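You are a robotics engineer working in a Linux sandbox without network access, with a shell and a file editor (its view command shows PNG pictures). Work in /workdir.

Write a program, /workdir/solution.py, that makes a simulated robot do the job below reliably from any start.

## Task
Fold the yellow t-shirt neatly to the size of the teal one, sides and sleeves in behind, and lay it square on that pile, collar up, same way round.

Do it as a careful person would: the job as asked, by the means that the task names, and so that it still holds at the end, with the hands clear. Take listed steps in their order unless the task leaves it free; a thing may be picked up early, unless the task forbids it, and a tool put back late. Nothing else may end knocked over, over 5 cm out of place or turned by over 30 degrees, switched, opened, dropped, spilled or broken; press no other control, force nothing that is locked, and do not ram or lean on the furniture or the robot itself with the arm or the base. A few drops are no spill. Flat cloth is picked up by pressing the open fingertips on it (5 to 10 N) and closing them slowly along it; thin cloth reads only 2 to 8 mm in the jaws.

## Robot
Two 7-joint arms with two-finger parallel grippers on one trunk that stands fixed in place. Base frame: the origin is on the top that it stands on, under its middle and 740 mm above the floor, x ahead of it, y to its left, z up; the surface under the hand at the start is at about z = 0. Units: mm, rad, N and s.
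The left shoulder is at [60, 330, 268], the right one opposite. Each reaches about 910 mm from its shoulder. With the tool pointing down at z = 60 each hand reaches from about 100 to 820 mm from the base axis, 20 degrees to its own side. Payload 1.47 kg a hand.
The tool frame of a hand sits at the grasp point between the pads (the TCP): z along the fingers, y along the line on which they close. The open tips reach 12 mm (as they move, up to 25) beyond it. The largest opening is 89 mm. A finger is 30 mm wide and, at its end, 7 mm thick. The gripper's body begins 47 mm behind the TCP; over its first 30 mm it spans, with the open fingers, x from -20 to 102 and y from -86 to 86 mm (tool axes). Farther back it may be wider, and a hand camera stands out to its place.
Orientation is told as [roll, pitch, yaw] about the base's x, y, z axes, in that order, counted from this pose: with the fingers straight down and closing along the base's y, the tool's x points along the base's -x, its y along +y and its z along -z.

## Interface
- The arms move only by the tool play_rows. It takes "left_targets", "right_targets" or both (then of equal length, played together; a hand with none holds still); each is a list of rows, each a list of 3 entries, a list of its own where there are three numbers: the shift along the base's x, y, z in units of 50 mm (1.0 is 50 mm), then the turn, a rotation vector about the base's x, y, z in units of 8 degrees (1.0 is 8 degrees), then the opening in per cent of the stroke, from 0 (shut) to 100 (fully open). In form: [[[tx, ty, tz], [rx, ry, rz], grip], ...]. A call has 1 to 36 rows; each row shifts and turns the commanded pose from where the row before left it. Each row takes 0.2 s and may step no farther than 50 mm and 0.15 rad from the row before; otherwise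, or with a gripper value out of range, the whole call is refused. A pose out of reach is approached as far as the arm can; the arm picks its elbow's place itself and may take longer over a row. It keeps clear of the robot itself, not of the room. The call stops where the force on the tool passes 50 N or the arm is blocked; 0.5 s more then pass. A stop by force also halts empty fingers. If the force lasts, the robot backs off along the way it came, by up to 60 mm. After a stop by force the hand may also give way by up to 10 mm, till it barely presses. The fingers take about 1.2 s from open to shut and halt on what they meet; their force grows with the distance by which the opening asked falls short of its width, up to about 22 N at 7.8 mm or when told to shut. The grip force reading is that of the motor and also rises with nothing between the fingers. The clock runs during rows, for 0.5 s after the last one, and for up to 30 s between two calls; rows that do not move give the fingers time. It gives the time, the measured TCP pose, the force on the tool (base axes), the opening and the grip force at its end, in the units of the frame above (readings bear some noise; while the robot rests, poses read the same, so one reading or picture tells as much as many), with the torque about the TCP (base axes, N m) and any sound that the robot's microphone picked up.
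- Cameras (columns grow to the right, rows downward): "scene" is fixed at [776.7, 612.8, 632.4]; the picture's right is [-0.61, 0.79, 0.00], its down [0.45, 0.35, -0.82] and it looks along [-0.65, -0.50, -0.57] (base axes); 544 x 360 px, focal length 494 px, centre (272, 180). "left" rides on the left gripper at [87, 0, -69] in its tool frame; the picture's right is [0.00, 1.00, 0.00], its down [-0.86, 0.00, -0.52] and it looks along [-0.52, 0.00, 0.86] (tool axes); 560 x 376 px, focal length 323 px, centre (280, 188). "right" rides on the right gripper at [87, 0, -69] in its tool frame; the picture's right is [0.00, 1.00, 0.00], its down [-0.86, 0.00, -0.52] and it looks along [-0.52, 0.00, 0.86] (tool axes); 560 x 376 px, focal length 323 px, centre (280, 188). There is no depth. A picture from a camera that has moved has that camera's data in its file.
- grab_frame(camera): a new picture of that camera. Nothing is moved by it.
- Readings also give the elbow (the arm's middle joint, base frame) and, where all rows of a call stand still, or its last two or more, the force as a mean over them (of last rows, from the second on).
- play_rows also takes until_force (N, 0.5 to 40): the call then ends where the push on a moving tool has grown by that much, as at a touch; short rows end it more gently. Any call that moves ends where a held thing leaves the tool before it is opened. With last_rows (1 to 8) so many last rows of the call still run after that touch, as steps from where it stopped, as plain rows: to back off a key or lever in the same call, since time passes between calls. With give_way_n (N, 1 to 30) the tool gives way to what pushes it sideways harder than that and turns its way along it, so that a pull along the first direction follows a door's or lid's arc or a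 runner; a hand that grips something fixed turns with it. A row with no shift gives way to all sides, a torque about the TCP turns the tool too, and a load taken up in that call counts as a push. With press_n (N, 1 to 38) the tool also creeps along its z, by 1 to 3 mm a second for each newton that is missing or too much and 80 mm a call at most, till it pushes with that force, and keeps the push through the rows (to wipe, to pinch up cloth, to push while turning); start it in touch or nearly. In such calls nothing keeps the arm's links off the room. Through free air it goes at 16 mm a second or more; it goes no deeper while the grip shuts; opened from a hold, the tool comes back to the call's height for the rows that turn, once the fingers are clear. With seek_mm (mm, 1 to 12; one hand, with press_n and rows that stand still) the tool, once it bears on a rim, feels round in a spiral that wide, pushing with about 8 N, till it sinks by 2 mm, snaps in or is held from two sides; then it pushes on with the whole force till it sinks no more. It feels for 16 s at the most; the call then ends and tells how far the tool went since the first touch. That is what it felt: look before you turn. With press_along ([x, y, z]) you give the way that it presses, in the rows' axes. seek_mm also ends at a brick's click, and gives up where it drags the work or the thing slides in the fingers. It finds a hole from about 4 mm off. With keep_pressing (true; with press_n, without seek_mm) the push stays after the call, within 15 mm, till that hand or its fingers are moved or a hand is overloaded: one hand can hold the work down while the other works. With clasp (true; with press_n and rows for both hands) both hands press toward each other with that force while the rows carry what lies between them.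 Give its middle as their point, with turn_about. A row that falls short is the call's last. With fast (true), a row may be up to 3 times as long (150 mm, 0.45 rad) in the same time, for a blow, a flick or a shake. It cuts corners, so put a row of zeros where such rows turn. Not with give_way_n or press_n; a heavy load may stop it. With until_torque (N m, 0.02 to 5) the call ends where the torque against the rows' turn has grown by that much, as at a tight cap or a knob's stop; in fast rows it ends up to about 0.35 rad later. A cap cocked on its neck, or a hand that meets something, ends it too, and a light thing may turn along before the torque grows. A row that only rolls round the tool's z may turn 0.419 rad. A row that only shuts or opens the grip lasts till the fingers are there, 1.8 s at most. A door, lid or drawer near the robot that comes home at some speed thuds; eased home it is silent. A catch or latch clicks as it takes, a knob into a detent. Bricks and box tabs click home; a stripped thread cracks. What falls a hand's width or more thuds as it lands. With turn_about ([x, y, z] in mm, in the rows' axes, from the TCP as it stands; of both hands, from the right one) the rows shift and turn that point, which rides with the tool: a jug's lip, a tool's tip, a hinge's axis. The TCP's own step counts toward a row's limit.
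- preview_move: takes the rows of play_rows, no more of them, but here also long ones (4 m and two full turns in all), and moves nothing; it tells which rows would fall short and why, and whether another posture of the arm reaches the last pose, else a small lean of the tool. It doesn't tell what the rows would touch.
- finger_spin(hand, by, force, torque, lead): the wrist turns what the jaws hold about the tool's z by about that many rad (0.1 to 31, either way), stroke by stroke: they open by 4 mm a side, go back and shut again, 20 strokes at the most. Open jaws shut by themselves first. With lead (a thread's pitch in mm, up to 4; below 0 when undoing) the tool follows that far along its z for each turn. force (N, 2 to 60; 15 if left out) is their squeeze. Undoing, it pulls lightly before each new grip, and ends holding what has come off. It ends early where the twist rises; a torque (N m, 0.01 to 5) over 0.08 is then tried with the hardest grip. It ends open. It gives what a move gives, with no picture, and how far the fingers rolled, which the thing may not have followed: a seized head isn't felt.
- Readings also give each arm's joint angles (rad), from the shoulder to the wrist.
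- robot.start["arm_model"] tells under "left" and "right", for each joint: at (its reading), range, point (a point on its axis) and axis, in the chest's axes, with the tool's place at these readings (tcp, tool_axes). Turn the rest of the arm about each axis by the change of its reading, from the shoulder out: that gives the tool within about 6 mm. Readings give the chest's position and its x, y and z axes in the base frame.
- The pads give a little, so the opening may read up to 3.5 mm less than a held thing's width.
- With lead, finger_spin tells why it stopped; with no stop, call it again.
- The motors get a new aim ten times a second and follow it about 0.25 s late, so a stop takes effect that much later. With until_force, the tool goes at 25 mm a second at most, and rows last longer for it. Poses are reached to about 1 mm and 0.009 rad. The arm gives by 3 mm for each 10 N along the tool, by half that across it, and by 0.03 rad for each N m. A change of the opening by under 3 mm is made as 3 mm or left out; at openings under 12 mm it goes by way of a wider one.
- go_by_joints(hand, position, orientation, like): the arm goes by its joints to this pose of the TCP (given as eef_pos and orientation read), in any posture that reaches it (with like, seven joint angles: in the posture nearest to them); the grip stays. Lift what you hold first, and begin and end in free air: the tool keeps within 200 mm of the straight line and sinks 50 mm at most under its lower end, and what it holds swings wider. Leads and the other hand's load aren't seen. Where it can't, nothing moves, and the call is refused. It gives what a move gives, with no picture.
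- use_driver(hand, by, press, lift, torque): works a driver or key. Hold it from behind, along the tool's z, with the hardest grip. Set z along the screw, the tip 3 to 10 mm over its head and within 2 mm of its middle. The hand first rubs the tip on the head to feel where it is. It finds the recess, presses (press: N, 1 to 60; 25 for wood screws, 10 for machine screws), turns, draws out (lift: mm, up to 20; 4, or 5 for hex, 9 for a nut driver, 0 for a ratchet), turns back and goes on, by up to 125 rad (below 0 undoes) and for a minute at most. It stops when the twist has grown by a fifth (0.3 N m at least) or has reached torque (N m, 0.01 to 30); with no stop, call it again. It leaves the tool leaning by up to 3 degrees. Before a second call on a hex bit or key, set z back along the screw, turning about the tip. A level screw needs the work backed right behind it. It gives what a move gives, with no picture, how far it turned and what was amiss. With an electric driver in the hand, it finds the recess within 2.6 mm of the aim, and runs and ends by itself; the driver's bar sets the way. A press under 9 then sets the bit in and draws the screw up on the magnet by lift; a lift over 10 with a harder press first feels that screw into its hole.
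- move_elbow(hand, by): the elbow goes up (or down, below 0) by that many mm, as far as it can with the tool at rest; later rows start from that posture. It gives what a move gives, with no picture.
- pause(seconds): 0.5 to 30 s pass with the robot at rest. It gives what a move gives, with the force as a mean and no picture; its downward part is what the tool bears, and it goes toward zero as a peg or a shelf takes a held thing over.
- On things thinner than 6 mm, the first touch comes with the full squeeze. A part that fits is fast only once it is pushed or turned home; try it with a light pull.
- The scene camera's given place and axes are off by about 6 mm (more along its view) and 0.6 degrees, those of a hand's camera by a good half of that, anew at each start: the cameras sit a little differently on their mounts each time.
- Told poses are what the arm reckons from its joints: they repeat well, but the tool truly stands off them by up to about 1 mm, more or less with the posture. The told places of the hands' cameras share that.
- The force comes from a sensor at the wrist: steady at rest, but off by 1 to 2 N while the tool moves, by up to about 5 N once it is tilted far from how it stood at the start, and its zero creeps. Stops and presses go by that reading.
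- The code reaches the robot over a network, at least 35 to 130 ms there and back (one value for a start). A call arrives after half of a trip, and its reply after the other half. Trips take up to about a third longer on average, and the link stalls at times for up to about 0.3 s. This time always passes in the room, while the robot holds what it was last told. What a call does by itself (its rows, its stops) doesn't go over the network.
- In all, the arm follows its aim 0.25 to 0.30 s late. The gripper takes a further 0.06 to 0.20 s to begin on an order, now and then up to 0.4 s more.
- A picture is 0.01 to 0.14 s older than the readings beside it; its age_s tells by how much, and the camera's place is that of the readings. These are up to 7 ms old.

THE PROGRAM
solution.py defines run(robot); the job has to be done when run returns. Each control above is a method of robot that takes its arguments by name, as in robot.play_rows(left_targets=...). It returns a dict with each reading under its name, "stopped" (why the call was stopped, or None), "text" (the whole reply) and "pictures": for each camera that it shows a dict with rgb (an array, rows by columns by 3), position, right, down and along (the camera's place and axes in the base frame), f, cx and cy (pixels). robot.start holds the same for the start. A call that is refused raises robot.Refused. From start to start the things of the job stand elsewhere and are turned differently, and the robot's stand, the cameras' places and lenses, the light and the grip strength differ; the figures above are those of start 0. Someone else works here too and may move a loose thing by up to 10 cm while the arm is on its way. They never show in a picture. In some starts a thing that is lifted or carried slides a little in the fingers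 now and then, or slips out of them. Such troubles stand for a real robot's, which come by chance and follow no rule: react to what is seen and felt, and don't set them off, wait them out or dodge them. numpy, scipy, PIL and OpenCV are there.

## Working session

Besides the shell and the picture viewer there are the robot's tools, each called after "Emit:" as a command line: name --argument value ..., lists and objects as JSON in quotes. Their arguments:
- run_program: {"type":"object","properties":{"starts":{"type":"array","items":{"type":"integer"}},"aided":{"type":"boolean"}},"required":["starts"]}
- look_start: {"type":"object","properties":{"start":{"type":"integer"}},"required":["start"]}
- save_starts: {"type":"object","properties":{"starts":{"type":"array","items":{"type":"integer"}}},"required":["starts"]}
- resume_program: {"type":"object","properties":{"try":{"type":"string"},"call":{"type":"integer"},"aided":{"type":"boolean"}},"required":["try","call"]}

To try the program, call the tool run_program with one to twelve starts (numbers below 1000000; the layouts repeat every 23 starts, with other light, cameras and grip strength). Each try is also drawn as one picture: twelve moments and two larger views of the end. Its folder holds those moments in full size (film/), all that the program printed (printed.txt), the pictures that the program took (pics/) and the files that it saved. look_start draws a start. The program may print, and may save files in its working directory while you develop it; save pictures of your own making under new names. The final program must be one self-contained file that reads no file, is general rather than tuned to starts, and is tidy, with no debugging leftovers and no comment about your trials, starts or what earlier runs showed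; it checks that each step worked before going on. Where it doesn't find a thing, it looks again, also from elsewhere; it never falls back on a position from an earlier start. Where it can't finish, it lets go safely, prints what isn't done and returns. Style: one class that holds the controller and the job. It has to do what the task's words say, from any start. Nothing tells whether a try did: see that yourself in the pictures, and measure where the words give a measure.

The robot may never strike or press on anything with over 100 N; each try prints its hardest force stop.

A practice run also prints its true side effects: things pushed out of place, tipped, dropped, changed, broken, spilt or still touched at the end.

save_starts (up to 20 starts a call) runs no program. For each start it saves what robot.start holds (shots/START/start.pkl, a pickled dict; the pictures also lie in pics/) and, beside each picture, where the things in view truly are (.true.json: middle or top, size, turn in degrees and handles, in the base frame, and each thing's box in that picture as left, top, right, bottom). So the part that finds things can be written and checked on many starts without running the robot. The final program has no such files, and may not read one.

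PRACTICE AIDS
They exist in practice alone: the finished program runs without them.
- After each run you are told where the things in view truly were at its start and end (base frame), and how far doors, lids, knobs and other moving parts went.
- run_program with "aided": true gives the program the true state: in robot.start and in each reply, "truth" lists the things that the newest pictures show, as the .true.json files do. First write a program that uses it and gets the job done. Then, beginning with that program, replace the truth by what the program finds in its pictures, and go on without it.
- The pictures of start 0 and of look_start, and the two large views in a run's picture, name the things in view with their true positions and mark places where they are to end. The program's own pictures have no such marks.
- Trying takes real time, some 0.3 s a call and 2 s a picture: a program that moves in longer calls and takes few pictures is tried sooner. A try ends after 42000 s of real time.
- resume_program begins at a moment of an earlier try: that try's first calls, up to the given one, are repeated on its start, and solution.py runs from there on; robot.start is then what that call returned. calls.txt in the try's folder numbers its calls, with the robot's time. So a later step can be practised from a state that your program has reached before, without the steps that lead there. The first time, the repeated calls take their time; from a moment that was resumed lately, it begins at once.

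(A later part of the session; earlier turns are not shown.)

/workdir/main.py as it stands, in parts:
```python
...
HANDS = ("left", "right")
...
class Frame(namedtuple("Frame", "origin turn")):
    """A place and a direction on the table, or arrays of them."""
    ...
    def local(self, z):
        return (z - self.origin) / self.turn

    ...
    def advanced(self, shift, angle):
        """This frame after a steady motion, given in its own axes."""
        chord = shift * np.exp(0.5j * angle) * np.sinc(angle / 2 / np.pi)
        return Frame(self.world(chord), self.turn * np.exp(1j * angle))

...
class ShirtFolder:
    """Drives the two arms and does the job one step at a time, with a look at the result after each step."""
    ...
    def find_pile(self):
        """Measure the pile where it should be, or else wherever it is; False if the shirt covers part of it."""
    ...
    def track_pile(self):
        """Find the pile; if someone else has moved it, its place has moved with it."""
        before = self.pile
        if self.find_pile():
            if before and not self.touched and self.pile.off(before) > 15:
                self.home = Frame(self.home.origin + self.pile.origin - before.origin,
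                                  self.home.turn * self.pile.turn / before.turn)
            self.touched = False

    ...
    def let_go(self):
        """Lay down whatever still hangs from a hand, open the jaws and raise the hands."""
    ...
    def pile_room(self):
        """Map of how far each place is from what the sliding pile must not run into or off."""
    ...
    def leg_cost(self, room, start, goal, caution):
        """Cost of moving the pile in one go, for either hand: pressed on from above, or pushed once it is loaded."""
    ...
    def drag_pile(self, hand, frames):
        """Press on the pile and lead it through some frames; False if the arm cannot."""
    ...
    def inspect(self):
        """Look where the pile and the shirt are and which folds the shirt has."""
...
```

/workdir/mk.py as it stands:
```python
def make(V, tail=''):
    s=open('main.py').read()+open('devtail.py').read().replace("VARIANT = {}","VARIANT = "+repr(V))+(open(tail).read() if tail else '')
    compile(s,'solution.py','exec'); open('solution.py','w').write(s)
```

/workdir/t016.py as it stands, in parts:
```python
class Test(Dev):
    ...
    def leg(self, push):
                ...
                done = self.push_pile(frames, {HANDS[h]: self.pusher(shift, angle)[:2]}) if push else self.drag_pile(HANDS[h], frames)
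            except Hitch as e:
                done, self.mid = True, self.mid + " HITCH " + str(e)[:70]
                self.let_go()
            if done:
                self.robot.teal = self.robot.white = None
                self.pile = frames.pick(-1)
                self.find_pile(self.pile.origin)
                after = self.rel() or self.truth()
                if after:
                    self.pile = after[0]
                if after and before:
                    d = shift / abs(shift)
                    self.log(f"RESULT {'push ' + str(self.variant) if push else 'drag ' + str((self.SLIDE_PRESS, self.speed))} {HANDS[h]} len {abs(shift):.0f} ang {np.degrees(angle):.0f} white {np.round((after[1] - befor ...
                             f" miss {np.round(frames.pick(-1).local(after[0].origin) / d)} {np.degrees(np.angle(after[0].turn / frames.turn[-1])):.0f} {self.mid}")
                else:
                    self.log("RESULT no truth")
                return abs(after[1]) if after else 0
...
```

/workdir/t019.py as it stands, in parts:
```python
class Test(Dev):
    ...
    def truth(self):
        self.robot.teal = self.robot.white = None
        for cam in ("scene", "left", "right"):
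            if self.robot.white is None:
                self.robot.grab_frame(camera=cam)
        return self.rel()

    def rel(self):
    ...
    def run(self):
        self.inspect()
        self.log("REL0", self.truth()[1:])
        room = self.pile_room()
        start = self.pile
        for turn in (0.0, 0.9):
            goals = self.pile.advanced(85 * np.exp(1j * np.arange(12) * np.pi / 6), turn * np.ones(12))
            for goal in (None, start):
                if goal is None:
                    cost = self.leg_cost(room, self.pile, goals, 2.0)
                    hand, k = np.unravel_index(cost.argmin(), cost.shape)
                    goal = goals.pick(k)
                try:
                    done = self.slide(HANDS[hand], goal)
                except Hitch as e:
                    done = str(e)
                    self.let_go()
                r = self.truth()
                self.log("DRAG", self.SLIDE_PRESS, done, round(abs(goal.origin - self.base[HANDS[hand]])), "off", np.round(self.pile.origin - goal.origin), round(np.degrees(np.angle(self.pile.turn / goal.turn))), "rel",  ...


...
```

```bash
cd /workdir; for d in runs/019_*; do echo $d; grep "^REL0\|^DRAG\|Error" $d/log.txt; done; grep -h "drag_pile n" runs/019_start349/log.txt | grep -v "F\[0, 0, 0\]" | cut -c1-120; cat /tmp/mi.out | cut -c1-200
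```

```text
runs/019_start13
TypeError: 'NoneType' object is not subscriptable
runs/019_start349
TypeError: 'NoneType' object is not subscriptable
runs/019_start352
TypeError: 'NoneType' object is not subscriptable
runs/019_start353
TypeError: 'NoneType' object is not subscriptable
runs/019_start356
REL0 (np.complex128(-12.110281550606143+1.1580504155901459j), -3.0)
DRAG 24.0 True 486 off (2+6j) -1 rel [-12.+2.j  -2.+0.j]
DRAG 24.0 True 555 off (6-5j) -1 rel [-13.+1.j  -3.+0.j]
DRAG 24.0 True 516 off (-10+9j) -1 rel [-8.+5.j -2.+0.j]
DRAG 24.0 True 555 off (8-5j) 1 rel [-11.+0.j  -3.+0.j]
runs/019_start358
TypeError: 'NoneType' object is not subscriptable
runs/019_start4
TypeError: 'NoneType' object is not subscriptable
runs/019_start7
TypeError: 'NoneType' object is not subscriptable
0 L0 OK   t=419 act=0 prev=62 wall=24 {'off': [5, 0], 'edges': [-7.0, 5.0, -11.0, -6.0], 'neck': [-4, 0], 'top': 58, 'red': 1800, 'fill': 0.9, 'ops': 'dLLLLfffxS'} | The yellow shirt lies folded on th
1 L1 OK   t=467 act=0 prev=70 wall=27 {'off': [4, -1], 'edges': [1.0, 6.0, -9.0, -3.0], 'neck': [5, 1], 'top': 58, 'red': 1803, 'fill': 0.91, 'ops': 'dLLLLfffxS'} | The yellow shirt lies folded on the
3 L3 OK   t=451 act=0 prev=68 wall=26 {'off': [6, 1], 'edges': [-2.0, 3.0, -6.0, 2.0], 'neck': [1, 5], 'top': 58, 'red': 1793, 'fill': 0.91, 'ops': 'dLLLfffxS'} | The yellow shirt lies folded on the p
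2 L2 OK   t=554 act=0 prev=86 wall=31 {'off': [7, -1], 'edges': [-10.0, 10.0, -2.0, 4.0], 'neck': [-7, 10], 'top': 58, 'red': 1798, 'fill': 0.88, 'ops': 'ddLLLLfffxS'} | The yellow shirt lies folded o
4 L4 OK   t=422 act=0 prev=65 wall=27 {'off': [11, -11], 'edges': [-2.0, 7.0, -6.0, -2.0], 'neck': [16, 6], 'top': 58, 'red': 1799, 'fill': 0.9, 'ops': 'dLLLfffxS'} | The yellow shirt lies folded on t
5 L5 OK   t=474 act=0 prev=70 wall=28 {'off': [6, 6], 'edges': [-10.0, 5.0, -6.0, 1.0], 'neck': [-18, 6], 'top': 58, 'red': 1798, 'fill': 0.87, 'ops': 'ddLLLLfffxS'} | The yellow shirt lies folded on 
6 L6 OK   t=442 act=0 prev=65 wall=27 {'off': [3, -1], 'edges': [-0.0, 5.0, -17.0, -10.0], 'neck': [-9, -6], 'top': 58, 'red': 1799, 'fill': 0.91, 'ops': 'ddLLLLfffxS'} | The yellow shirt lies folded 
7 L7 OK   t=453 act=0 prev=69 wall=27 {'off': [4, -1], 'edges': [1.0, 5.0, -3.0, 2.0], 'neck': [11, 9], 'top': 58, 'red': 1800, 'fill': 0.9, 'ops': 'dLLLfffxS'} | The yellow shirt lies folded on the p
8 L8 OK   t=432 act=0 prev=66 wall=28 {'off': [3, 2], 'edges': [-2.0, 1.0, -1.0, 3.0], 'neck': [0, 9], 'top': 58, 'red': 1812, 'fill': 0.9, 'ops': 'ddLLLfffxS'} | The yellow shirt lies folded on the p
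9 L9 OK   t=504 act=0 prev=75 wall=34 {'off': [5, -1], 'edges': [-9.0, 4.0, -14.0, -7.0], 'neck': [-7, -3], 'top': 58, 'red': 1797, 'fill': 0.89, 'ops': 'ddLLLLfffxS'} | The yellow shirt lies folded o
10 L10 OK   t=410 act=0 prev=63 wall=25 {'off': [7, 6], 'edges': [-5.0, 0.0, -4.0, -0.0], 'neck': [-11, 7], 'top': 58, 'red': 1798, 'fill': 0.9, 'ops': 'dLLLLfffxS'} | The yellow shirt lies folded on 
11 L11 OK   t=449 act=0 prev=65 wall=26 {'off': [10, 0], 'edges': [-2.0, 10.0, 1.0, -3.0], 'neck': [15, 13], 'top': 58, 'red': 1799, 'fill': 0.92, 'ops': 'ddLLLLfffxS'} | The yellow shirt lies folded 
12 L12 OK   t=395 act=0 prev=63 wall=26 {'off': [3, 2], 'edges': [-6.0, 14.0, -6.0, 7.0], 'neck': [23, 8], 'top': 58, 'red': 1797, 'fill': 0.86, 'ops': 'dLLLfffxS'} | The yellow shirt lies folded on t
13 L13 OK   t=409 act=0 prev=62 wall=23 {'off': [3, 1], 'edges': [-12.0, 3.0, -5.0, 2.0], 'neck': [-11, 6], 'top': 58, 'red': 1799, 'fill': 0.88, 'ops': 'ddLLLfffxS'} | The yellow shirt lies folded on
14 L14 OK   t=488 act=0 prev=77 wall=28 {'off': [16, 0], 'edges': [-14.0, 2.0, -14.0, -1.0], 'neck': [-22, -2], 'top': 58, 'red': 1800, 'fill': 0.89, 'ops': 'ddLLLfffxS'} | The yellow shirt lies folde
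15 L15 OK   t=394 act=0 prev=58 wall=24 {'off': [3, 1], 'edges': [1.0, 2.0, -11.0, -5.0], 'neck': [4, -1], 'top': 58, 'red': 1793, 'fill': 0.92, 'ops': 'dLLLLfffxS'} | The yellow shirt lies folded on 
16 L16 OK   t=464 act=0 prev=70 wall=30 {'off': [1, -1], 'edges': [-2.0, 11.0, -0.0, 10.0], 'neck': [4, 10], 'top': 58, 'red': 1797, 'fill': 0.88, 'ops': 'ddLLLLfffxS'} | The yellow shirt lies folded 
17 L17 OK   t=471 act=0 prev=70 wall=30 {'off': [4, 0], 'edges': [-6.0, -2.0, -14.0, 2.0], 'neck': [-11, -3], 'top': 58, 'red': 1800, 'fill': 0.9, 'ops': 'ddLLLfffxS'} | The yellow shirt lies folded o
18 L18 OK   t=445 act=0 prev=68 wall=26 {'off': [9, -8], 'edges': [-10.0, -1.0, -15.0, -5.0], 'neck': [-2, -5], 'top': 58, 'red': 1799, 'fill': 0.91, 'ops': 'dLLLfffxS'} | The yellow shirt lies folded
19 L19 OK   t=454 act=0 prev=69 wall=27 {'off': [13, 0], 'edges': [3.0, 17.0, -15.0, -3.0], 'neck': [16, -1], 'top': 58, 'red': 1800, 'fill': 0.87, 'ops': 'ddLLLfffxS'} | The yellow shirt lies folded 
20 L20 OK   t=493 act=0 prev=77 wall=29 {'off': [14, 2], 'edges': [-0.0, 2.0, -9.0, -1.0], 'neck': [0, 1], 'top': 58, 'red': 1802, 'fill': 0.92, 'ops': 'ddLLLfffxS'} | The yellow shirt lies folded on 
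21 L21 OK   t=433 act=0 prev=65 wall=26 {'off': [4, 7], 'edges': [-3.0, 8.0, 3.0, 10.0], 'neck': [3, 16], 'top': 58, 'red': 1798, 'fill': 0.88, 'ops': 'dLLLLfffxS'} | The yellow shirt lies folded on t
22 L22 OK   t=490 act=0 prev=83 wall=27 {'off': [6, 0], 'edges': [-6.0, -5.0, 4.0, 4.0], 'neck': [-4, 14], 'top': 58, 'red': 1793, 'fill': 0.92, 'ops': 'ddLLLfffxS'} | The yellow shirt lies folded on 
```

```bash
cd /workdir
python3 - <<'EOF'
s=open('/workdir/t019.py').read()
s=s.replace('''        self.log("REL0", self.truth()[1:])
''','''        self.find_pile()
        r = self.rel() or self.truth()
        self.log("REL0", r and np.round(r[1:]))
''').replace("                r = self.truth()\n","                r = self.rel() or self.truth()\n")
open('/workdir/t019.py','w').write(s)
EOF
python3 -c "import mk; mk.make({349:{'CAP':600},358:{'CAP':600},352:{'CAP':600},353:{'CAP':600},4:{'CAP':600,'SLIDE_PRESS':18.0},13:{'CAP':600,'SLIDE_PRESS':18.0},7:{'CAP':600,'SLIDE_PRESS':18.0},27:{'CAP':600,'SLIDE_PRESS':30.0}},'t019.py')"
```

```text
(no output)
```

Emit:
run_program --starts '[349,358,352,353,4,13,7,27]' --aided true

```text
start 349: the program ran to its end; ended at 110 s after 69 calls; force stops 0; side effects: none; picture: runs/020_start349/film.png
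truly, at the start (base frame, mm): yellow t-shirt middle [464.0, -140.0, 26.0], its own corners (two of the hem, then the upper outer ends) [[476.0, -125.0, 1.0], [410.0, -138.0, 1.0], [369.0, -146.0, 5.0], [555.0, -102.0, 1.0]], the middle of its top edge [355.0, -101.0, 1.0], 24% lying open
truly, at the end (base frame, mm): yellow t-shirt middle [464.0, -140.0, 26.0], its own corners (two of the hem, then the upper outer ends) [[476.0, -125.0, 1.0], [410.0, -138.0, 1.0], [369.0, -146.0, 5.0], [555.0, -102.0, 1.0]], the middle of its top edge [355.0, -101.0, 1.0], 24% lying open; folded teal t-shirt middle [741.0, -186.0, 31.0], turned 2.0 degrees; folded white t-shirt middle [749.0, -186.0, 10.0], turned 0.0 degrees

start 358: the program ran to its end; ended at 114 s after 70 calls; force stops 0; side effects: none; picture: runs/020_start358/film.png
truly, at the start (base frame, mm): yellow t-shirt middle [498.0, 171.0, 26.0], its own corners (two of the hem, then the upper outer ends) [[488.0, 187.0, 1.0], [481.0, 120.0, 1.0], [477.0, 78.0, 5.0], [488.0, 269.0, 1.0]], the middle of its top edge [430.0, 78.0, 1.0], 24% lying open
truly, at the end (base frame, mm): yellow t-shirt middle [498.0, 171.0, 26.0], its own corners (two of the hem, then the upper outer ends) [[488.0, 187.0, 1.0], [481.0, 120.0, 1.0], [477.0, 78.0, 5.0], [488.0, 269.0, 1.0]], the middle of its top edge [430.0, 78.0, 1.0], 24% lying open; folded teal t-shirt middle [775.0, 323.0, 31.0], turned 30.0 degrees; folded white t-shirt middle [784.0, 326.0, 10.0], turned 27.0 degrees

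start 352: the program ran to its end; ended at 108 s after 73 calls; force stops 0; side effects: none; picture: runs/020_start352/film.png
truly, at the start (base frame, mm): yellow t-shirt middle [217.0, -11.0, 26.0], its own corners (two of the hem, then the upper outer ends) [[213.0, 8.0, 1.0], [184.0, -52.0, 1.0], [166.0, -91.0, 5.0], [241.0, 85.0, 1.0]], the middle of its top edge [122.0, -75.0, 1.0], 24% lying open; folded teal t-shirt middle [394.0, 234.0, 31.0], turned 17.0 degrees; folded white t-shirt middle [400.0, 230.0, 10.0], turned 15.0 degrees
truly, at the end (base frame, mm): yellow t-shirt middle [217.0, -11.0, 26.0], its own corners (two of the hem, then the upper outer ends) [[213.0, 8.0, 1.0], [184.0, -52.0, 1.0], [166.0, -91.0, 5.0], [241.0, 85.0, 1.0]], the middle of its top edge [122.0, -75.0, 1.0], 24% lying open; folded teal t-shirt middle [397.0, 232.0, 31.0], turned 23.0 degrees; folded white t-shirt middle [403.0, 230.0, 10.0], turned 20.0 degrees

start 353: the program ran to its end; ended at 112 s after 73 calls; force stops 0; side effects: none; picture: runs/020_start353/film.png
truly, at the start (base frame, mm): yellow t-shirt middle [318.0, -33.0, 26.0], its own corners (two of the hem, then the upper outer ends) [[312.0, -15.0, 1.0], [289.0, -78.0, 1.0], [276.0, -118.0, 5.0], [332.0, 65.0, 1.0]], the middle of its top edge [230.0, -107.0, 1.0], 24% lying open; folded teal t-shirt middle [569.0, 172.0, 31.0], turned 24.0 degrees; folded white t-shirt middle [576.0, 171.0, 10.0], turned 22.0 degrees
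truly, at the end (base frame, mm): yellow t-shirt middle [318.0, -33.0, 26.0], its own corners (two of the hem, then the upper outer ends) [[312.0, -15.0, 1.0], [289.0, -78.0, 1.0], [276.0, -118.0, 5.0], [332.0, 65.0, 1.0]], the middle of its top edge [230.0, -107.0, 1.0], 24% lying open; folded teal t-shirt middle [567.0, 177.0, 31.0], turned 27.0 degrees; folded white t-shirt middle [576.0, 179.0, 10.0], turned 24.0 degrees

start 4: the program ran to its end; ended at 113 s after 70 calls; force stops 0; side effects: none; picture: runs/020_start4/film.png
truly, at the start (base frame, mm): yellow t-shirt middle [464.0, -140.0, 26.0], its own corners (two of the hem, then the upper outer ends) [[476.0, -125.0, 1.0], [410.0, -138.0, 1.0], [369.0, -146.0, 5.0], [555.0, -102.0, 1.0]], the middle of its top edge [355.0, -101.0, 1.0], 24% lying open
truly, at the end (base frame, mm): yellow t-shirt middle [464.0, -140.0, 26.0], its own corners (two of the hem, then the upper outer ends) [[476.0, -125.0, 1.0], [410.0, -138.0, 1.0], [369.0, -146.0, 5.0], [555.0, -102.0, 1.0]], the middle of its top edge [355.0, -101.0, 1.0], 24% lying open; folded teal t-shirt middle [748.0, -187.0, 31.0], turned 1.0 degrees; folded white t-shirt middle [756.0, -188.0, 10.0], turned -2.0 degrees

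start 13: the program ran to its end; ended at 107 s after 68 calls; force stops 0; side effects: none; picture: runs/020_start13/film.png
truly, at the start (base frame, mm): yellow t-shirt middle [498.0, 171.0, 26.0], its own corners (two of the hem, then the upper outer ends) [[488.0, 186.0, 1.0], [481.0, 120.0, 1.0], [477.0, 78.0, 5.0], [488.0, 269.0, 1.0]], the middle of its top edge [430.0, 78.0, 1.0], 24% lying open
truly, at the end (base frame, mm): yellow t-shirt middle [498.0, 171.0, 26.0], its own corners (two of the hem, then the upper outer ends) [[488.0, 186.0, 1.0], [481.0, 120.0, 1.0], [477.0, 78.0, 5.0], [488.0, 269.0, 1.0]], the middle of its top edge [430.0, 78.0, 1.0], 24% lying open; folded teal t-shirt middle [779.0, 338.0, 31.0], turned 28.0 degrees; folded white t-shirt middle [787.0, 339.0, 10.0], turned 25.0 degrees

start 7: the program ran to its end; ended at 109 s after 72 calls; force stops 0; side effects: none; picture: runs/020_start7/film.png
truly, at the start (base frame, mm): yellow t-shirt middle [217.0, -10.0, 26.0], its own corners (two of the hem, then the upper outer ends) [[213.0, 8.0, 1.0], [184.0, -52.0, 1.0], [166.0, -91.0, 5.0], [241.0, 85.0, 1.0]], the middle of its top edge [122.0, -75.0, 1.0], 24% lying open; folded teal t-shirt middle [394.0, 234.0, 31.0], turned 17.0 degrees; folded white t-shirt middle [400.0, 230.0, 10.0], turned 15.0 degrees
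truly, at the end (base frame, mm): yellow t-shirt middle [217.0, -10.0, 26.0], its own corners (two of the hem, then the upper outer ends) [[213.0, 8.0, 1.0], [184.0, -52.0, 1.0], [166.0, -91.0, 5.0], [241.0, 85.0, 1.0]], the middle of its top edge [122.0, -75.0, 1.0], 24% lying open; folded teal t-shirt middle [397.0, 233.0, 31.0], turned 19.0 degrees; folded white t-shirt middle [403.0, 230.0, 10.0], turned 17.0 degrees

start 27: the program ran to its end; ended at 112 s after 73 calls; force stops 0; side effects: none; picture: runs/020_start27/film.png
truly, at the start (base frame, mm): yellow t-shirt middle [464.0, -140.0, 26.0], its own corners (two of the hem, then the upper outer ends) [[476.0, -125.0, 1.0], [410.0, -138.0, 1.0], [369.0, -146.0, 5.0], [555.0, -102.0, 1.0]], the middle of its top edge [355.0, -101.0, 1.0], 24% lying open; folded teal t-shirt middle [743.0, -192.0, 31.0], turned 1.0 degrees; folded white t-shirt middle [752.0, -193.0, 10.0], turned -2.0 degrees
truly, at the end (base frame, mm): yellow t-shirt middle [464.0, -140.0, 26.0], its own corners (two of the hem, then the upper outer ends) [[476.0, -125.0, 1.0], [410.0, -138.0, 1.0], [369.0, -146.0, 5.0], [555.0, -102.0, 1.0]], the middle of its top edge [355.0, -101.0, 1.0], 24% lying open; folded teal t-shirt middle [745.0, -187.0, 31.0], turned 0.0 degrees; folded white t-shirt middle [748.0, -145.0, 10.0], turned -2.0 degrees
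```

```bash
cd /workdir; for d in runs/020_*; do echo $d; grep "^REL0\|^DRAG\|Error" $d/log.txt; done; grep -h "drag_pile n" runs/020_start349/log.txt | grep -v "F\[0, 0, 0\]" | cut -c1-120
```

```text
runs/020_start13
REL0 [-7.+2.j -2.+0.j]
DRAG 18.0 True 642 off (11+3j) 0 rel [-7.+4.j -3.+0.j]
DRAG 18.0 True 716 off (-3-4j) 0 rel [-7.+4.j -3.+0.j]
DRAG 18.0 True 686 off (8-10j) -5 rel [-12.+4.j  -3.+0.j]
DRAG 18.0 True 716 off (3+6j) 2 rel [-8.+3.j -3.+0.j]
runs/020_start27
REL0 [-9.+1.j -3.+0.j]
DRAG 30.0 True 685 off (-1+6j) 0 rel [-4.-42.j -2. +0.j]
DRAG 30.0 True 695 off (1-9j) -1 rel [-4.-42.j -2. +0.j]
DRAG 30.0 True 720 off (-1-7j) -2 rel [-3.-38.j -2. +0.j]
DRAG 30.0 True 695 off (1+6j) -1 rel [-3.-42.j -2. +0.j]
runs/020_start349
REL0 [-9.+1.j -3.+0.j]
DRAG 24.0 True 644 off (5+10j) -1 rel [-9.+0.j -3.+0.j]
DRAG 24.0 True 696 off (-0-7j) 0 rel [-8.+1.j -2.+0.j]
DRAG 24.0 True 718 off (-1-6j) -1 rel [-7.+5.j -3.+0.j]
DRAG 24.0 True 696 off (-1+6j) 1 rel [-8.+0.j -2.+0.j]
runs/020_start352
REL0 [-5.+6.j -2.+0.j]
DRAG 24.0 True 434 off (-3+1j) 0 rel [-5.+5.j -2.+0.j]
DRAG 24.0 True 349 off (5-0j) 0 rel [-5.+6.j -2.+0.j]
DRAG 24.0 True 427 off (2+0j) -2 rel [-9.+1.j -2.+0.j]
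DRAG 24.0 True 349 off (3-3j) 5 rel [-5.+4.j -3.+0.j]
runs/020_start353
REL0 [-6.+4.j -2.+0.j]
DRAG 24.0 True 472 off (9+6j) 1 rel [-8.+4.j -2.+0.j]
DRAG 24.0 True 531 off (-4-8j) 0 rel [-7.+3.j -3.+0.j]
DRAG 24.0 True 523 off (2-2j) -2 rel [-12.+4.j  -3.+0.j]
DRAG 24.0 True 531 off (-3+5j) 2 rel [-9.+2.j -3.+0.j]
runs/020_start358
REL0 [-7.+2.j -2.+0.j]
DRAG 24.0 True 644 off (-1+1j) -1 rel [-7.+4.j -3.+0.j]
DRAG 24.0 True 718 off (-3-5j) -1 rel [-7.+4.j -2.+0.j]
DRAG 24.0 True 710 off (5+10j) -1 rel [-11.+4.j  -2.+0.j]
DRAG 24.0 True 718 off (-2-8j) 3 rel [-9.+2.j -3.+0.j]
runs/020_start4
REL0 [-9.+1.j -3.+0.j]
DRAG 18.0 True 684 off (1+8j) 0 rel [-8.+1.j -2.+0.j]
DRAG 18.0 True 693 off (2-8j) 0 rel [-9.+0.j -3.+0.j]
DRAG 18.0 True 718 off (1-4j) 0 rel [-7.+4.j -2.+0.j]
DRAG 18.0 True 693 off (4+5j) 0 rel [-8.+1.j -3.+0.j]
runs/020_start7
REL0 [-5.+6.j -2.+0.j]
DRAG 18.0 True 427 off (-2+2j) 0 rel [-6.+5.j -2.+0.j]
DRAG 18.0 True 349 off (2-1j) 0 rel [-5.+5.j -3.+0.j]
DRAG 18.0 True 425 off (-0-2j) 0 rel [-9.+1.j -3.+0.j]
DRAG 18.0 True 349 off (2-2j) 1 rel [-5.+5.j -2.+0.j]
  #31 [133|47.1] slide/drag_pile n=9 R[704, -262, 46] F[7, 8, 22] w89.9/1
  #42 [187|65.5] slide/drag_pile n=9 R[740, -202, 46] F[-7, -8, 22] w89.9/2
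  #53 [248|83.3] slide/drag_pile n=17 R[727, -136, 45] F[0, -5, 22] w90.5/2
  #65 [323|105.9] slide/drag_pile n=15 R[724, -178, 46] F[1, 5, 23] w90.5/2
```

```bash
cd /workdir; for s in 27 4 349; do echo $s; grep -n "drag_pile\|^DRAG\|^REL0\|^  pile\|edges" runs/020_start$s/log.txt | head -16 | cut -c1-190; done; ls runs/020_start27 runs/020_start27/pics | head -40
```

```text
27
6:  edges [(-90, 394.0), (0, 918.0), (90, 426.0)]
8:  pile (743-199j) yaw 1 size (186+226j) true ([743.0, -192.0, 31.0], 1.0) white ([752.0, -193.0, 10.0], -2.0) found True
13:  pile (743-199j) yaw 1 size (186+226j) true ([743.0, -192.0, 31.0], 1.0) white ([752.0, -193.0, 10.0], -2.0) found True
14:REL0 [-9.+1.j -3.+0.j]
16:  #28 [111|41.8] slide/drag_pile n=18 L[260, 568, 324] F[0, 0, 0] w88.8/0 R[737, -201, 115] F[0, 0, 0] w88.8/0
17:  #29 [116|43.8] slide/drag_pile n=3 R[736, -200, 57] F[0, 0, 0] w88.8/0
18:  #30 [121|45.2] slide/drag_pile/press n=4 R[737, -200, 47] F[-11, -2, 21] w89.1/1
19:  #31 [133|47.5] slide/drag_pile n=9 R[745, -272, 45] F[0, 13, 29] w90.4/3
20:  #32 [138|48.7] slide/drag_pile n=2 R[737, -284, 99] F[0, 0, 0] w88.8/0 STOP stopped in row 2 (right hand): the held thing left the tool; the commanded pose is now the measured one
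21:  #33 [140|49.5] drag_pile n=1 R[744, -272, 123] F[0, 0, 0] w88.8/0
23:  pile (743-278j) yaw 1 size (186+226j) true ([743.0, -272.0, 31.0], 1.0) white ([746.0, -230.0, 10.0], -1.0) found True
24:DRAG 30.0 True 685 off (-1+6j) 0 rel [-4.-42.j -2. +0.j]
26:  #40 [163|59.5] slide/drag_pile n=17 L[260, 567, 324] F[0, 0, 0] w88.8/0 R[738, -280, 115] F[0, 0, 0] w88.8/0
27:  #41 [166|60.9] slide/drag_pile n=3 R[738, -280, 58] F[0, 0, 0] w88.8/0
28:  #42 [171|62.3] slide/drag_pile/press n=4 R[740, -280, 47] F[-7, -1, 18] w89.1/1
29:  #43 [183|64.7] slide/drag_pile n=9 R[744, -208, 46] F[-1, -10, 29] w90.4/3
4
6:  edges [(-90, 390.0), (0, 918.0), (90, 430.0)]
8:  pile (740-198j) yaw 1 size (184+223j) true ([743.0, -192.0, 31.0], 1.0) white ([752.0, -193.0, 10.0], -2.0) found True
14:  pile (740-196j) yaw 1 size (184+223j) true ([743.0, -192.0, 31.0], 1.0) white ([752.0, -193.0, 10.0], -2.0) found True
15:REL0 [-9.+1.j -3.+0.j]
17:  #29 [116|43.6] slide/drag_pile n=18 L[259, 567, 324] F[0, 0, 0] w88.8/0 R[737, -198, 115] F[0, 0, 0] w88.8/0
18:  #30 [121|45.6] slide/drag_pile n=3 R[736, -196, 57] F[0, 0, 0] w88.8/0
19:  #31 [126|47.0] slide/drag_pile/press n=4 R[737, -196, 47] F[-4, -1, 10] w89.2/0
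20:  #32 [137|49.4] slide/drag_pile n=9 R[742, -273, 46] F[0, 8, 16] w89.9/2
21:  #33 [142|50.4] slide/drag_pile n=2 R[737, -281, 109] F[0, 0, 0] w88.8/0
23:  pile (743-272j) yaw 1 size (184+223j) true ([746.0, -269.0, 31.0], 1.0) white ([754.0, -270.0, 10.0], -1.0) found True
24:DRAG 18.0 True 684 off (1+8j) 0 rel [-8.+1.j -2.+0.j]
26:  #40 [170|61.6] slide/drag_pile n=17 L[259, 567, 324] F[0, 0, 0] w88.8/0 R[740, -272, 112] F[0, 0, 0] w88.8/0
27:  #41 [174|63.6] slide/drag_pile n=3 R[740, -273, 59] F[0, 0, 0] w88.8/0
28:  #42 [179|65.0] slide/drag_pile/press n=4 R[740, -272, 47] F[-3, 0, 10] w89.2/0
29:  #43 [191|67.5] slide/drag_pile n=9 R[742, -202, 46] F[-1, -7, 18] w89.5/2
30:  #44 [196|68.6] slide/drag_pile n=2 R[735, -197, 110] F[0, 0, 0] w88.8/0
349
5:  edges [(-90, 394.0), (0, 922.0), (90, 426.0)]
7:  pile (742-196j) yaw 1 size (188+227j) true ([743.0, -192.0, 31.0], 1.0) white ([752.0, -193.0, 10.0], -2.0) found True
12:  pile (742-195j) yaw 1 size (188+227j) true ([743.0, -192.0, 31.0], 1.0) white ([752.0, -193.0, 10.0], -2.0) found True
13:REL0 [-9.+1.j -3.+0.j]
15:  #28 [111|42.1] slide/drag_pile n=18 L[260, 567, 324] F[0, 0, 0] w88.8/0 R[739, -197, 114] F[0, 0, 1] w88.8/0
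16:  #29 [115|43.4] slide/drag_pile n=3 R[737, -197, 58] F[0, 0, 0] w88.8/0
17:  #30 [120|44.8] slide/drag_pile/press n=4 R[739, -196, 47] F[-7, -2, 16] w89.1/0
18:  #31 [133|47.1] slide/drag_pile n=9 R[704, -262, 46] F[7, 8, 22] w89.9/1
19:  #32 [139|48.9] slide/drag_pile n=2 R[694, -270, 103] F[0, 0, 0] w88.8/0
21:  pile (706-259j) yaw 0 size (188+227j) true ([707.0, -256.0, 31.0], 1.0) white ([716.0, -256.0, 10.0], -2.0) found True
22:DRAG 24.0 True 644 off (5+10j) -1 rel [-9.+0.j -3.+0.j]
24:  #39 [165|59.8] slide/drag_pile n=16 L[259, 567, 324] F[0, 0, 0] w88.8/0 R[700, -262, 114] F[0, 0, 0] w88.8/0
25:  #40 [169|61.7] slide/drag_pile n=3 R[700, -260, 58] F[0, 0, 0] w88.8/0
26:  #41 [175|63.1] slide/drag_pile/press n=4 R[702, -260, 47] F[-7, -1, 17] w89.1/0
27:  #42 [187|65.5] slide/drag_pile n=9 R[740, -202, 46] F[-7, -8, 22] w89.9/2
28:  #43 [191|66.4] slide/drag_pile n=2 R[734, -197, 106] F[0, 0, 0] w88.8/0
runs/020_start27:
calls.txt
film
film.png
log.txt
pics
printed.txt
solution.py

runs/020_start27/pics:
000_left.json
000_left.png
000_right.json
000_right.png
000_scene.json
000_scene.png
004_left.json
004_left.png
005_right.json
005_right.png
008_left.json
008_left.png
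009_right.json
009_right.png
013_left.json
013_left.png
014_right.json
014_right.png
017_right.json
017_right.png
021_right.json
021_right.png
028_right.json
028_right.png
043_right.json
043_right.png
058_right.json
058_right.png
074_right.json
074_right.png
```

View /workdir/runs/020_start27/film.png

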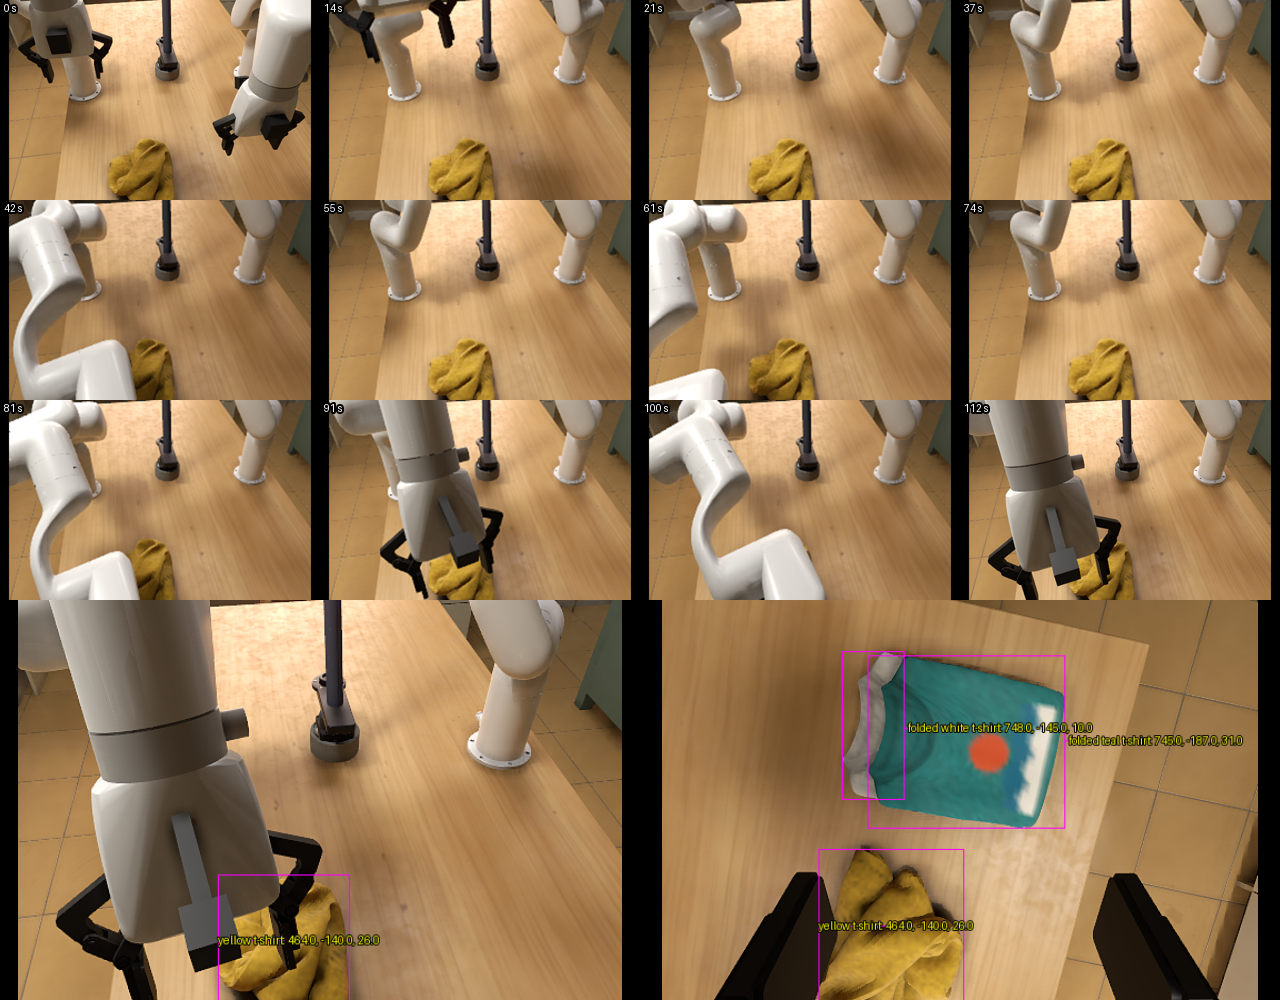

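```bash
cd /workdir && sed -n 1,22p t016.py > t021.py && cat >> t021.py <<'EOF'
    def snap(self, tag):
        pass

    def one(self, shift, force, room):
        goal = self.pile.advanced(shift, 0.0)
        cost = self.leg_cost(room, self.pile, Frame(np.array([goal.origin]), np.array([goal.turn])), 2.0)[:, 0]
        if cost.min() > 45:
            self.log("SKIP", shift, np.round(cost))
            return False
        hand, self.SLIDE_PRESS, self.touched = HANDS[cost.argmin()], force, True
        before = self.rel() or self.truth()
        shares = np.linspace(0, 1, 3)
        try:
            done = self.drag_pile(hand, self.pile.advanced(shift * shares, 0 * shares))
            self.robot.teal = self.robot.white = None
            self.find_pile()
        except Hitch as e:
            done = str(e)
            self.let_go()
        r = self.rel() or self.truth()
        self.log("DRAG", force, done, hand, "shift", np.round(shift), "world", round(np.degrees(np.angle(shift * goal.turn))), "moved", r and before and np.round(before[0].local(r[0].origin)),
                 "slip", r and before and np.round(r[1] - before[1]), "rel", r and np.round(r[1:]), "call", self.robot.n)
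        return True

    def run(self):
        self.inspect()
        self.find_pile()
        room = self.pile_room()
        for shift, force in self.PLAN:
            shift = shift[0] / self.pile.turn if isinstance(shift, list) else shift
            if self.one(shift, force, room):
                self.one(-shift, force, room)


Dev = Test
practice = run


def run(robot):
    if robot.start.get("truth"):
        return practice(robot)
    ShirtFolder(robot).run()
EOF
python3 - <<'EOF'
import mk
def P(f): return [(80j,f),(80j,f),(-80j,f),(60,f),(-60,f),(30j,4.0),(30,6.0)]
def Q(f): return [(80j,f),([-80j],f),([80j],f),(-80j,f),([-70],f),(-30j,3.0),(-30,5.0)]
V={4:P(30.0),27:P(30.0),349:P(18.0),50:P(24.0),73:P(14.0),96:P(24.0),352:Q(24.0),353:Q(30.0),358:Q(24.0),356:Q(18.0),347:Q(24.0),354:Q(24.0)}
mk.make({k:{'CAP':1000,'PLAN':v} for k,v in V.items()},'t021.py')
EOF
```

```text
(no output)
```

Emit:
run_program --starts '[4,27,349,50,73,96,352,353,358,356,347,354]' --aided true

```text
start 4: the program ran to its end; ended at 230 s after 168 calls; force stops 0; side effects: none; picture: runs/021_start4/film.png
truly, at the start (base frame, mm): yellow t-shirt middle [464.0, -140.0, 26.0], its own corners (two of the hem, then the upper outer ends) [[476.0, -125.0, 1.0], [410.0, -138.0, 1.0], [369.0, -146.0, 5.0], [555.0, -102.0, 1.0]], the middle of its top edge [355.0, -101.0, 1.0], 24% lying open
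truly, at the end (base frame, mm): yellow t-shirt middle [464.0, -140.0, 26.0], its own corners (two of the hem, then the upper outer ends) [[476.0, -125.0, 1.0], [410.0, -138.0, 1.0], [369.0, -146.0, 5.0], [555.0, -102.0, 1.0]], the middle of its top edge [355.0, -101.0, 1.0], 24% lying open; folded teal t-shirt middle [728.0, -203.0, 31.0], turned -4.0 degrees; folded white t-shirt middle [739.0, -199.0, 10.0], turned -6.0 degrees

start 27: the program ran to its end; ended at 228 s after 164 calls; force stops 0; side effects: none; picture: runs/021_start27/film.png
truly, at the start (base frame, mm): yellow t-shirt middle [464.0, -140.0, 26.0], its own corners (two of the hem, then the upper outer ends) [[476.0, -125.0, 1.0], [410.0, -138.0, 1.0], [369.0, -146.0, 5.0], [555.0, -102.0, 1.0]], the middle of its top edge [355.0, -101.0, 1.0], 24% lying open; folded teal t-shirt middle [743.0, -192.0, 31.0], turned 1.0 degrees; folded white t-shirt middle [752.0, -193.0, 10.0], turned -2.0 degrees
truly, at the end (base frame, mm): yellow t-shirt middle [464.0, -140.0, 26.0], its own corners (two of the hem, then the upper outer ends) [[476.0, -125.0, 1.0], [410.0, -138.0, 1.0], [369.0, -146.0, 5.0], [555.0, -102.0, 1.0]], the middle of its top edge [355.0, -101.0, 1.0], 24% lying open; folded teal t-shirt middle [732.0, -205.0, 31.0], turned -3.0 degrees; folded white t-shirt middle [754.0, -206.0, 10.0], turned -4.0 degrees

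start 349: the program ran to its end; ended at 183 s after 145 calls; force stops 0; side effects: none; picture: runs/021_start349/film.png
truly, at the start (base frame, mm): yellow t-shirt middle [464.0, -140.0, 26.0], its own corners (two of the hem, then the upper outer ends) [[476.0, -125.0, 1.0], [410.0, -138.0, 1.0], [369.0, -146.0, 5.0], [555.0, -102.0, 1.0]], the middle of its top edge [355.0, -101.0, 1.0], 24% lying open
truly, at the end (base frame, mm): yellow t-shirt middle [464.0, -140.0, 26.0], its own corners (two of the hem, then the upper outer ends) [[476.0, -125.0, 1.0], [410.0, -138.0, 1.0], [369.0, -146.0, 5.0], [555.0, -102.0, 1.0]], the middle of its top edge [355.0, -101.0, 1.0], 24% lying open; folded teal t-shirt middle [699.0, -188.0, 31.0], turned 1.0 degrees; folded white t-shirt middle [708.0, -189.0, 10.0], turned -2.0 degrees

start 50: the program ran to its end; ended at 204 s after 156 calls; force stops 0; side effects: none; picture: runs/021_start50/film.png
truly, at the start (base frame, mm): yellow t-shirt middle [464.0, -140.0, 26.0], its own corners (two of the hem, then the upper outer ends) [[476.0, -125.0, 1.0], [410.0, -138.0, 1.0], [369.0, -146.0, 5.0], [555.0, -102.0, 1.0]], the middle of its top edge [355.0, -101.0, 1.0], 24% lying open; folded teal t-shirt middle [743.0, -192.0, 31.0], turned 1.0 degrees; folded white t-shirt middle [752.0, -193.0, 10.0], turned -2.0 degrees
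truly, at the end (base frame, mm): yellow t-shirt middle [464.0, -140.0, 26.0], its own corners (two of the hem, then the upper outer ends) [[476.0, -125.0, 1.0], [410.0, -138.0, 1.0], [369.0, -146.0, 5.0], [555.0, -102.0, 1.0]], the middle of its top edge [355.0, -101.0, 1.0], 24% lying open; folded teal t-shirt middle [744.0, -192.0, 31.0], turned 0.0 degrees; folded white t-shirt middle [753.0, -193.0, 10.0], turned -3.0 degrees

start 73: the program ran to its end; ended at 195 s after 149 calls; force stops 0; side effects: none; picture: runs/021_start73/film.png
truly, at the start (base frame, mm): yellow t-shirt middle [464.0, -140.0, 26.0], its own corners (two of the hem, then the upper outer ends) [[476.0, -125.0, 1.0], [410.0, -138.0, 1.0], [369.0, -146.0, 5.0], [555.0, -102.0, 1.0]], the middle of its top edge [355.0, -101.0, 1.0], 24% lying open
truly, at the end (base frame, mm): yellow t-shirt middle [464.0, -140.0, 26.0], its own corners (two of the hem, then the upper outer ends) [[476.0, -125.0, 1.0], [410.0, -138.0, 1.0], [369.0, -146.0, 5.0], [555.0, -102.0, 1.0]], the middle of its top edge [355.0, -101.0, 1.0], 24% lying open; folded teal t-shirt middle [694.0, -190.0, 31.0], turned 0.0 degrees; folded white t-shirt middle [706.0, -191.0, 10.0], turned -2.0 degrees

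start 96: the program ran to its end; ended at 166 s after 128 calls; force stops 0; side effects: tee pile was pushed out of place; picture: runs/021_start96/film.png
truly, at the start (base frame, mm): yellow t-shirt middle [464.0, -140.0, 26.0], its own corners (two of the hem, then the upper outer ends) [[476.0, -125.0, 1.0], [410.0, -138.0, 1.0], [369.0, -146.0, 5.0], [555.0, -102.0, 1.0]], the middle of its top edge [355.0, -101.0, 1.0], 24% lying open; folded teal t-shirt middle [743.0, -192.0, 31.0], turned 1.0 degrees
truly, at the end (base frame, mm): yellow t-shirt middle [464.0, -140.0, 26.0], its own corners (two of the hem, then the upper outer ends) [[476.0, -125.0, 1.0], [410.0, -138.0, 1.0], [369.0, -146.0, 5.0], [555.0, -102.0, 1.0]], the middle of its top edge [355.0, -101.0, 1.0], 24% lying open; folded teal t-shirt middle [687.0, -195.0, 31.0], turned 0.0 degrees; folded white t-shirt middle [696.0, -196.0, 10.0], turned -3.0 degrees

start 352: the program ran to its end; ended at 190 s after 158 calls; force stops 0; side effects: none; picture: runs/021_start352/film.png
truly, at the start (base frame, mm): yellow t-shirt middle [217.0, -11.0, 26.0], its own corners (two of the hem, then the upper outer ends) [[213.0, 8.0, 1.0], [184.0, -52.0, 1.0], [166.0, -91.0, 5.0], [241.0, 85.0, 1.0]], the middle of its top edge [122.0, -75.0, 1.0], 24% lying open; folded teal t-shirt middle [394.0, 234.0, 31.0], turned 17.0 degrees; folded white t-shirt middle [400.0, 230.0, 10.0], turned 15.0 degrees
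truly, at the end (base frame, mm): yellow t-shirt middle [217.0, -11.0, 26.0], its own corners (two of the hem, then the upper outer ends) [[213.0, 8.0, 1.0], [184.0, -52.0, 1.0], [166.0, -91.0, 5.0], [241.0, 85.0, 1.0]], the middle of its top edge [122.0, -75.0, 1.0], 24% lying open; folded teal t-shirt middle [418.0, 232.0, 31.0], turned 21.0 degrees; folded white t-shirt middle [424.0, 229.0, 10.0], turned 19.0 degrees

start 353: the program ran to its end; ended at 208 s after 157 calls; force stops 0; side effects: none; picture: runs/021_start353/film.png
truly, at the start (base frame, mm): yellow t-shirt middle [318.0, -33.0, 26.0], its own corners (two of the hem, then the upper outer ends) [[312.0, -15.0, 1.0], [289.0, -78.0, 1.0], [276.0, -118.0, 5.0], [332.0, 65.0, 1.0]], the middle of its top edge [230.0, -107.0, 1.0], 24% lying open; folded teal t-shirt middle [569.0, 172.0, 31.0], turned 24.0 degrees; folded white t-shirt middle [576.0, 171.0, 10.0], turned 22.0 degrees
truly, at the end (base frame, mm): yellow t-shirt middle [318.0, -33.0, 26.0], its own corners (two of the hem, then the upper outer ends) [[312.0, -15.0, 1.0], [289.0, -78.0, 1.0], [276.0, -118.0, 5.0], [332.0, 65.0, 1.0]], the middle of its top edge [230.0, -107.0, 1.0], 24% lying open; folded teal t-shirt middle [586.0, 173.0, 31.0], turned 29.0 degrees; folded white t-shirt middle [608.0, 185.0, 10.0], turned 27.0 degrees

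start 358: the program ran to its end; ended at 198 s after 155 calls; force stops 0; side effects: none; picture: runs/021_start358/film.png
truly, at the start (base frame, mm): yellow t-shirt middle [498.0, 171.0, 26.0], its own corners (two of the hem, then the upper outer ends) [[488.0, 187.0, 1.0], [481.0, 120.0, 1.0], [477.0, 78.0, 5.0], [488.0, 269.0, 1.0]], the middle of its top edge [430.0, 78.0, 1.0], 24% lying open
truly, at the end (base frame, mm): yellow t-shirt middle [498.0, 171.0, 26.0], its own corners (two of the hem, then the upper outer ends) [[488.0, 187.0, 1.0], [481.0, 120.0, 1.0], [477.0, 78.0, 5.0], [488.0, 269.0, 1.0]], the middle of its top edge [430.0, 78.0, 1.0], 24% lying open; folded teal t-shirt middle [775.0, 340.0, 31.0], turned 28.0 degrees; folded white t-shirt middle [804.0, 354.0, 10.0], turned 25.0 degrees

start 356: the program ran to its end; ended at 194 s after 155 calls; force stops 0; side effects: none; picture: runs/021_start356/film.png
truly, at the start (base frame, mm): yellow t-shirt middle [298.0, 454.0, 26.0], its own corners (two of the hem, then the upper outer ends) [[284.0, 467.0, 1.0], [292.0, 401.0, 1.0], [298.0, 359.0, 5.0], [266.0, 547.0, 1.0]], the middle of its top edge [253.0, 348.0, 1.0], 24% lying open
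truly, at the end (base frame, mm): yellow t-shirt middle [298.0, 454.0, 26.0], its own corners (two of the hem, then the upper outer ends) [[284.0, 467.0, 1.0], [292.0, 401.0, 1.0], [298.0, 359.0, 5.0], [266.0, 547.0, 1.0]], the middle of its top edge [253.0, 348.0, 1.0], 24% lying open; folded teal t-shirt middle [406.0, 798.0, 31.0], turned 86.0 degrees; folded white t-shirt middle [409.0, 810.0, 10.0], turned 83.0 degrees

start 347: the program ran to its end; ended at 244 s after 140 calls; force stops 0; side effects: none; picture: runs/021_start347/film.png
truly, at the start (base frame, mm): yellow t-shirt middle [199.0, 34.0, 26.0], its own corners (two of the hem, then the upper outer ends) [[215.0, 23.0, 1.0], [198.0, 88.0, 1.0], [187.0, 129.0, 5.0], [242.0, -55.0, 1.0]], the middle of its top edge [231.0, 145.0, 1.0], 24% lying open; folded teal t-shirt middle [312.0, -186.0, 31.0], turned -68.0 degrees; folded white t-shirt middle [314.0, -194.0, 10.0], turned -71.0 degrees
truly, at the end (base frame, mm): yellow t-shirt middle [199.0, 34.0, 26.0], its own corners (two of the hem, then the upper outer ends) [[215.0, 23.0, 1.0], [198.0, 88.0, 1.0], [187.0, 129.0, 5.0], [242.0, -55.0, 1.0]], the middle of its top edge [231.0, 145.0, 1.0], 24% lying open; folded teal t-shirt middle [331.0, -196.0, 31.0], turned -68.0 degrees; folded white t-shirt middle [338.0, -208.0, 10.0], turned -71.0 degrees

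start 354: the program ran to its end; ended at 219 s after 172 calls; force stops 2, the hardest at 50 N; side effects: tee pile was pushed out of place; picture: runs/021_start354/film.png
truly, at the start (base frame, mm): yellow t-shirt middle [307.0, -45.0, 26.0], its own corners (two of the hem, then the upper outer ends) [[294.0, -31.0, 1.0], [300.0, -98.0, 1.0], [304.0, -140.0, 5.0], [280.0, 50.0, 1.0]], the middle of its top edge [257.0, -148.0, 1.0], 24% lying open; folded teal t-shirt middle [475.0, 235.0, 31.0], turned 47.0 degrees; folded white t-shirt middle [482.0, 240.0, 10.0], turned 44.0 degrees
truly, at the end (base frame, mm): yellow t-shirt middle [307.0, -45.0, 26.0], its own corners (two of the hem, then the upper outer ends) [[294.0, -31.0, 1.0], [300.0, -98.0, 1.0], [304.0, -140.0, 5.0], [280.0, 50.0, 1.0]], the middle of its top edge [257.0, -148.0, 1.0], 24% lying open; folded teal t-shirt middle [501.0, 84.0, 31.0], turned 49.0 degrees; folded white t-shirt middle [503.0, 89.0, 10.0], turned 46.0 degrees
```

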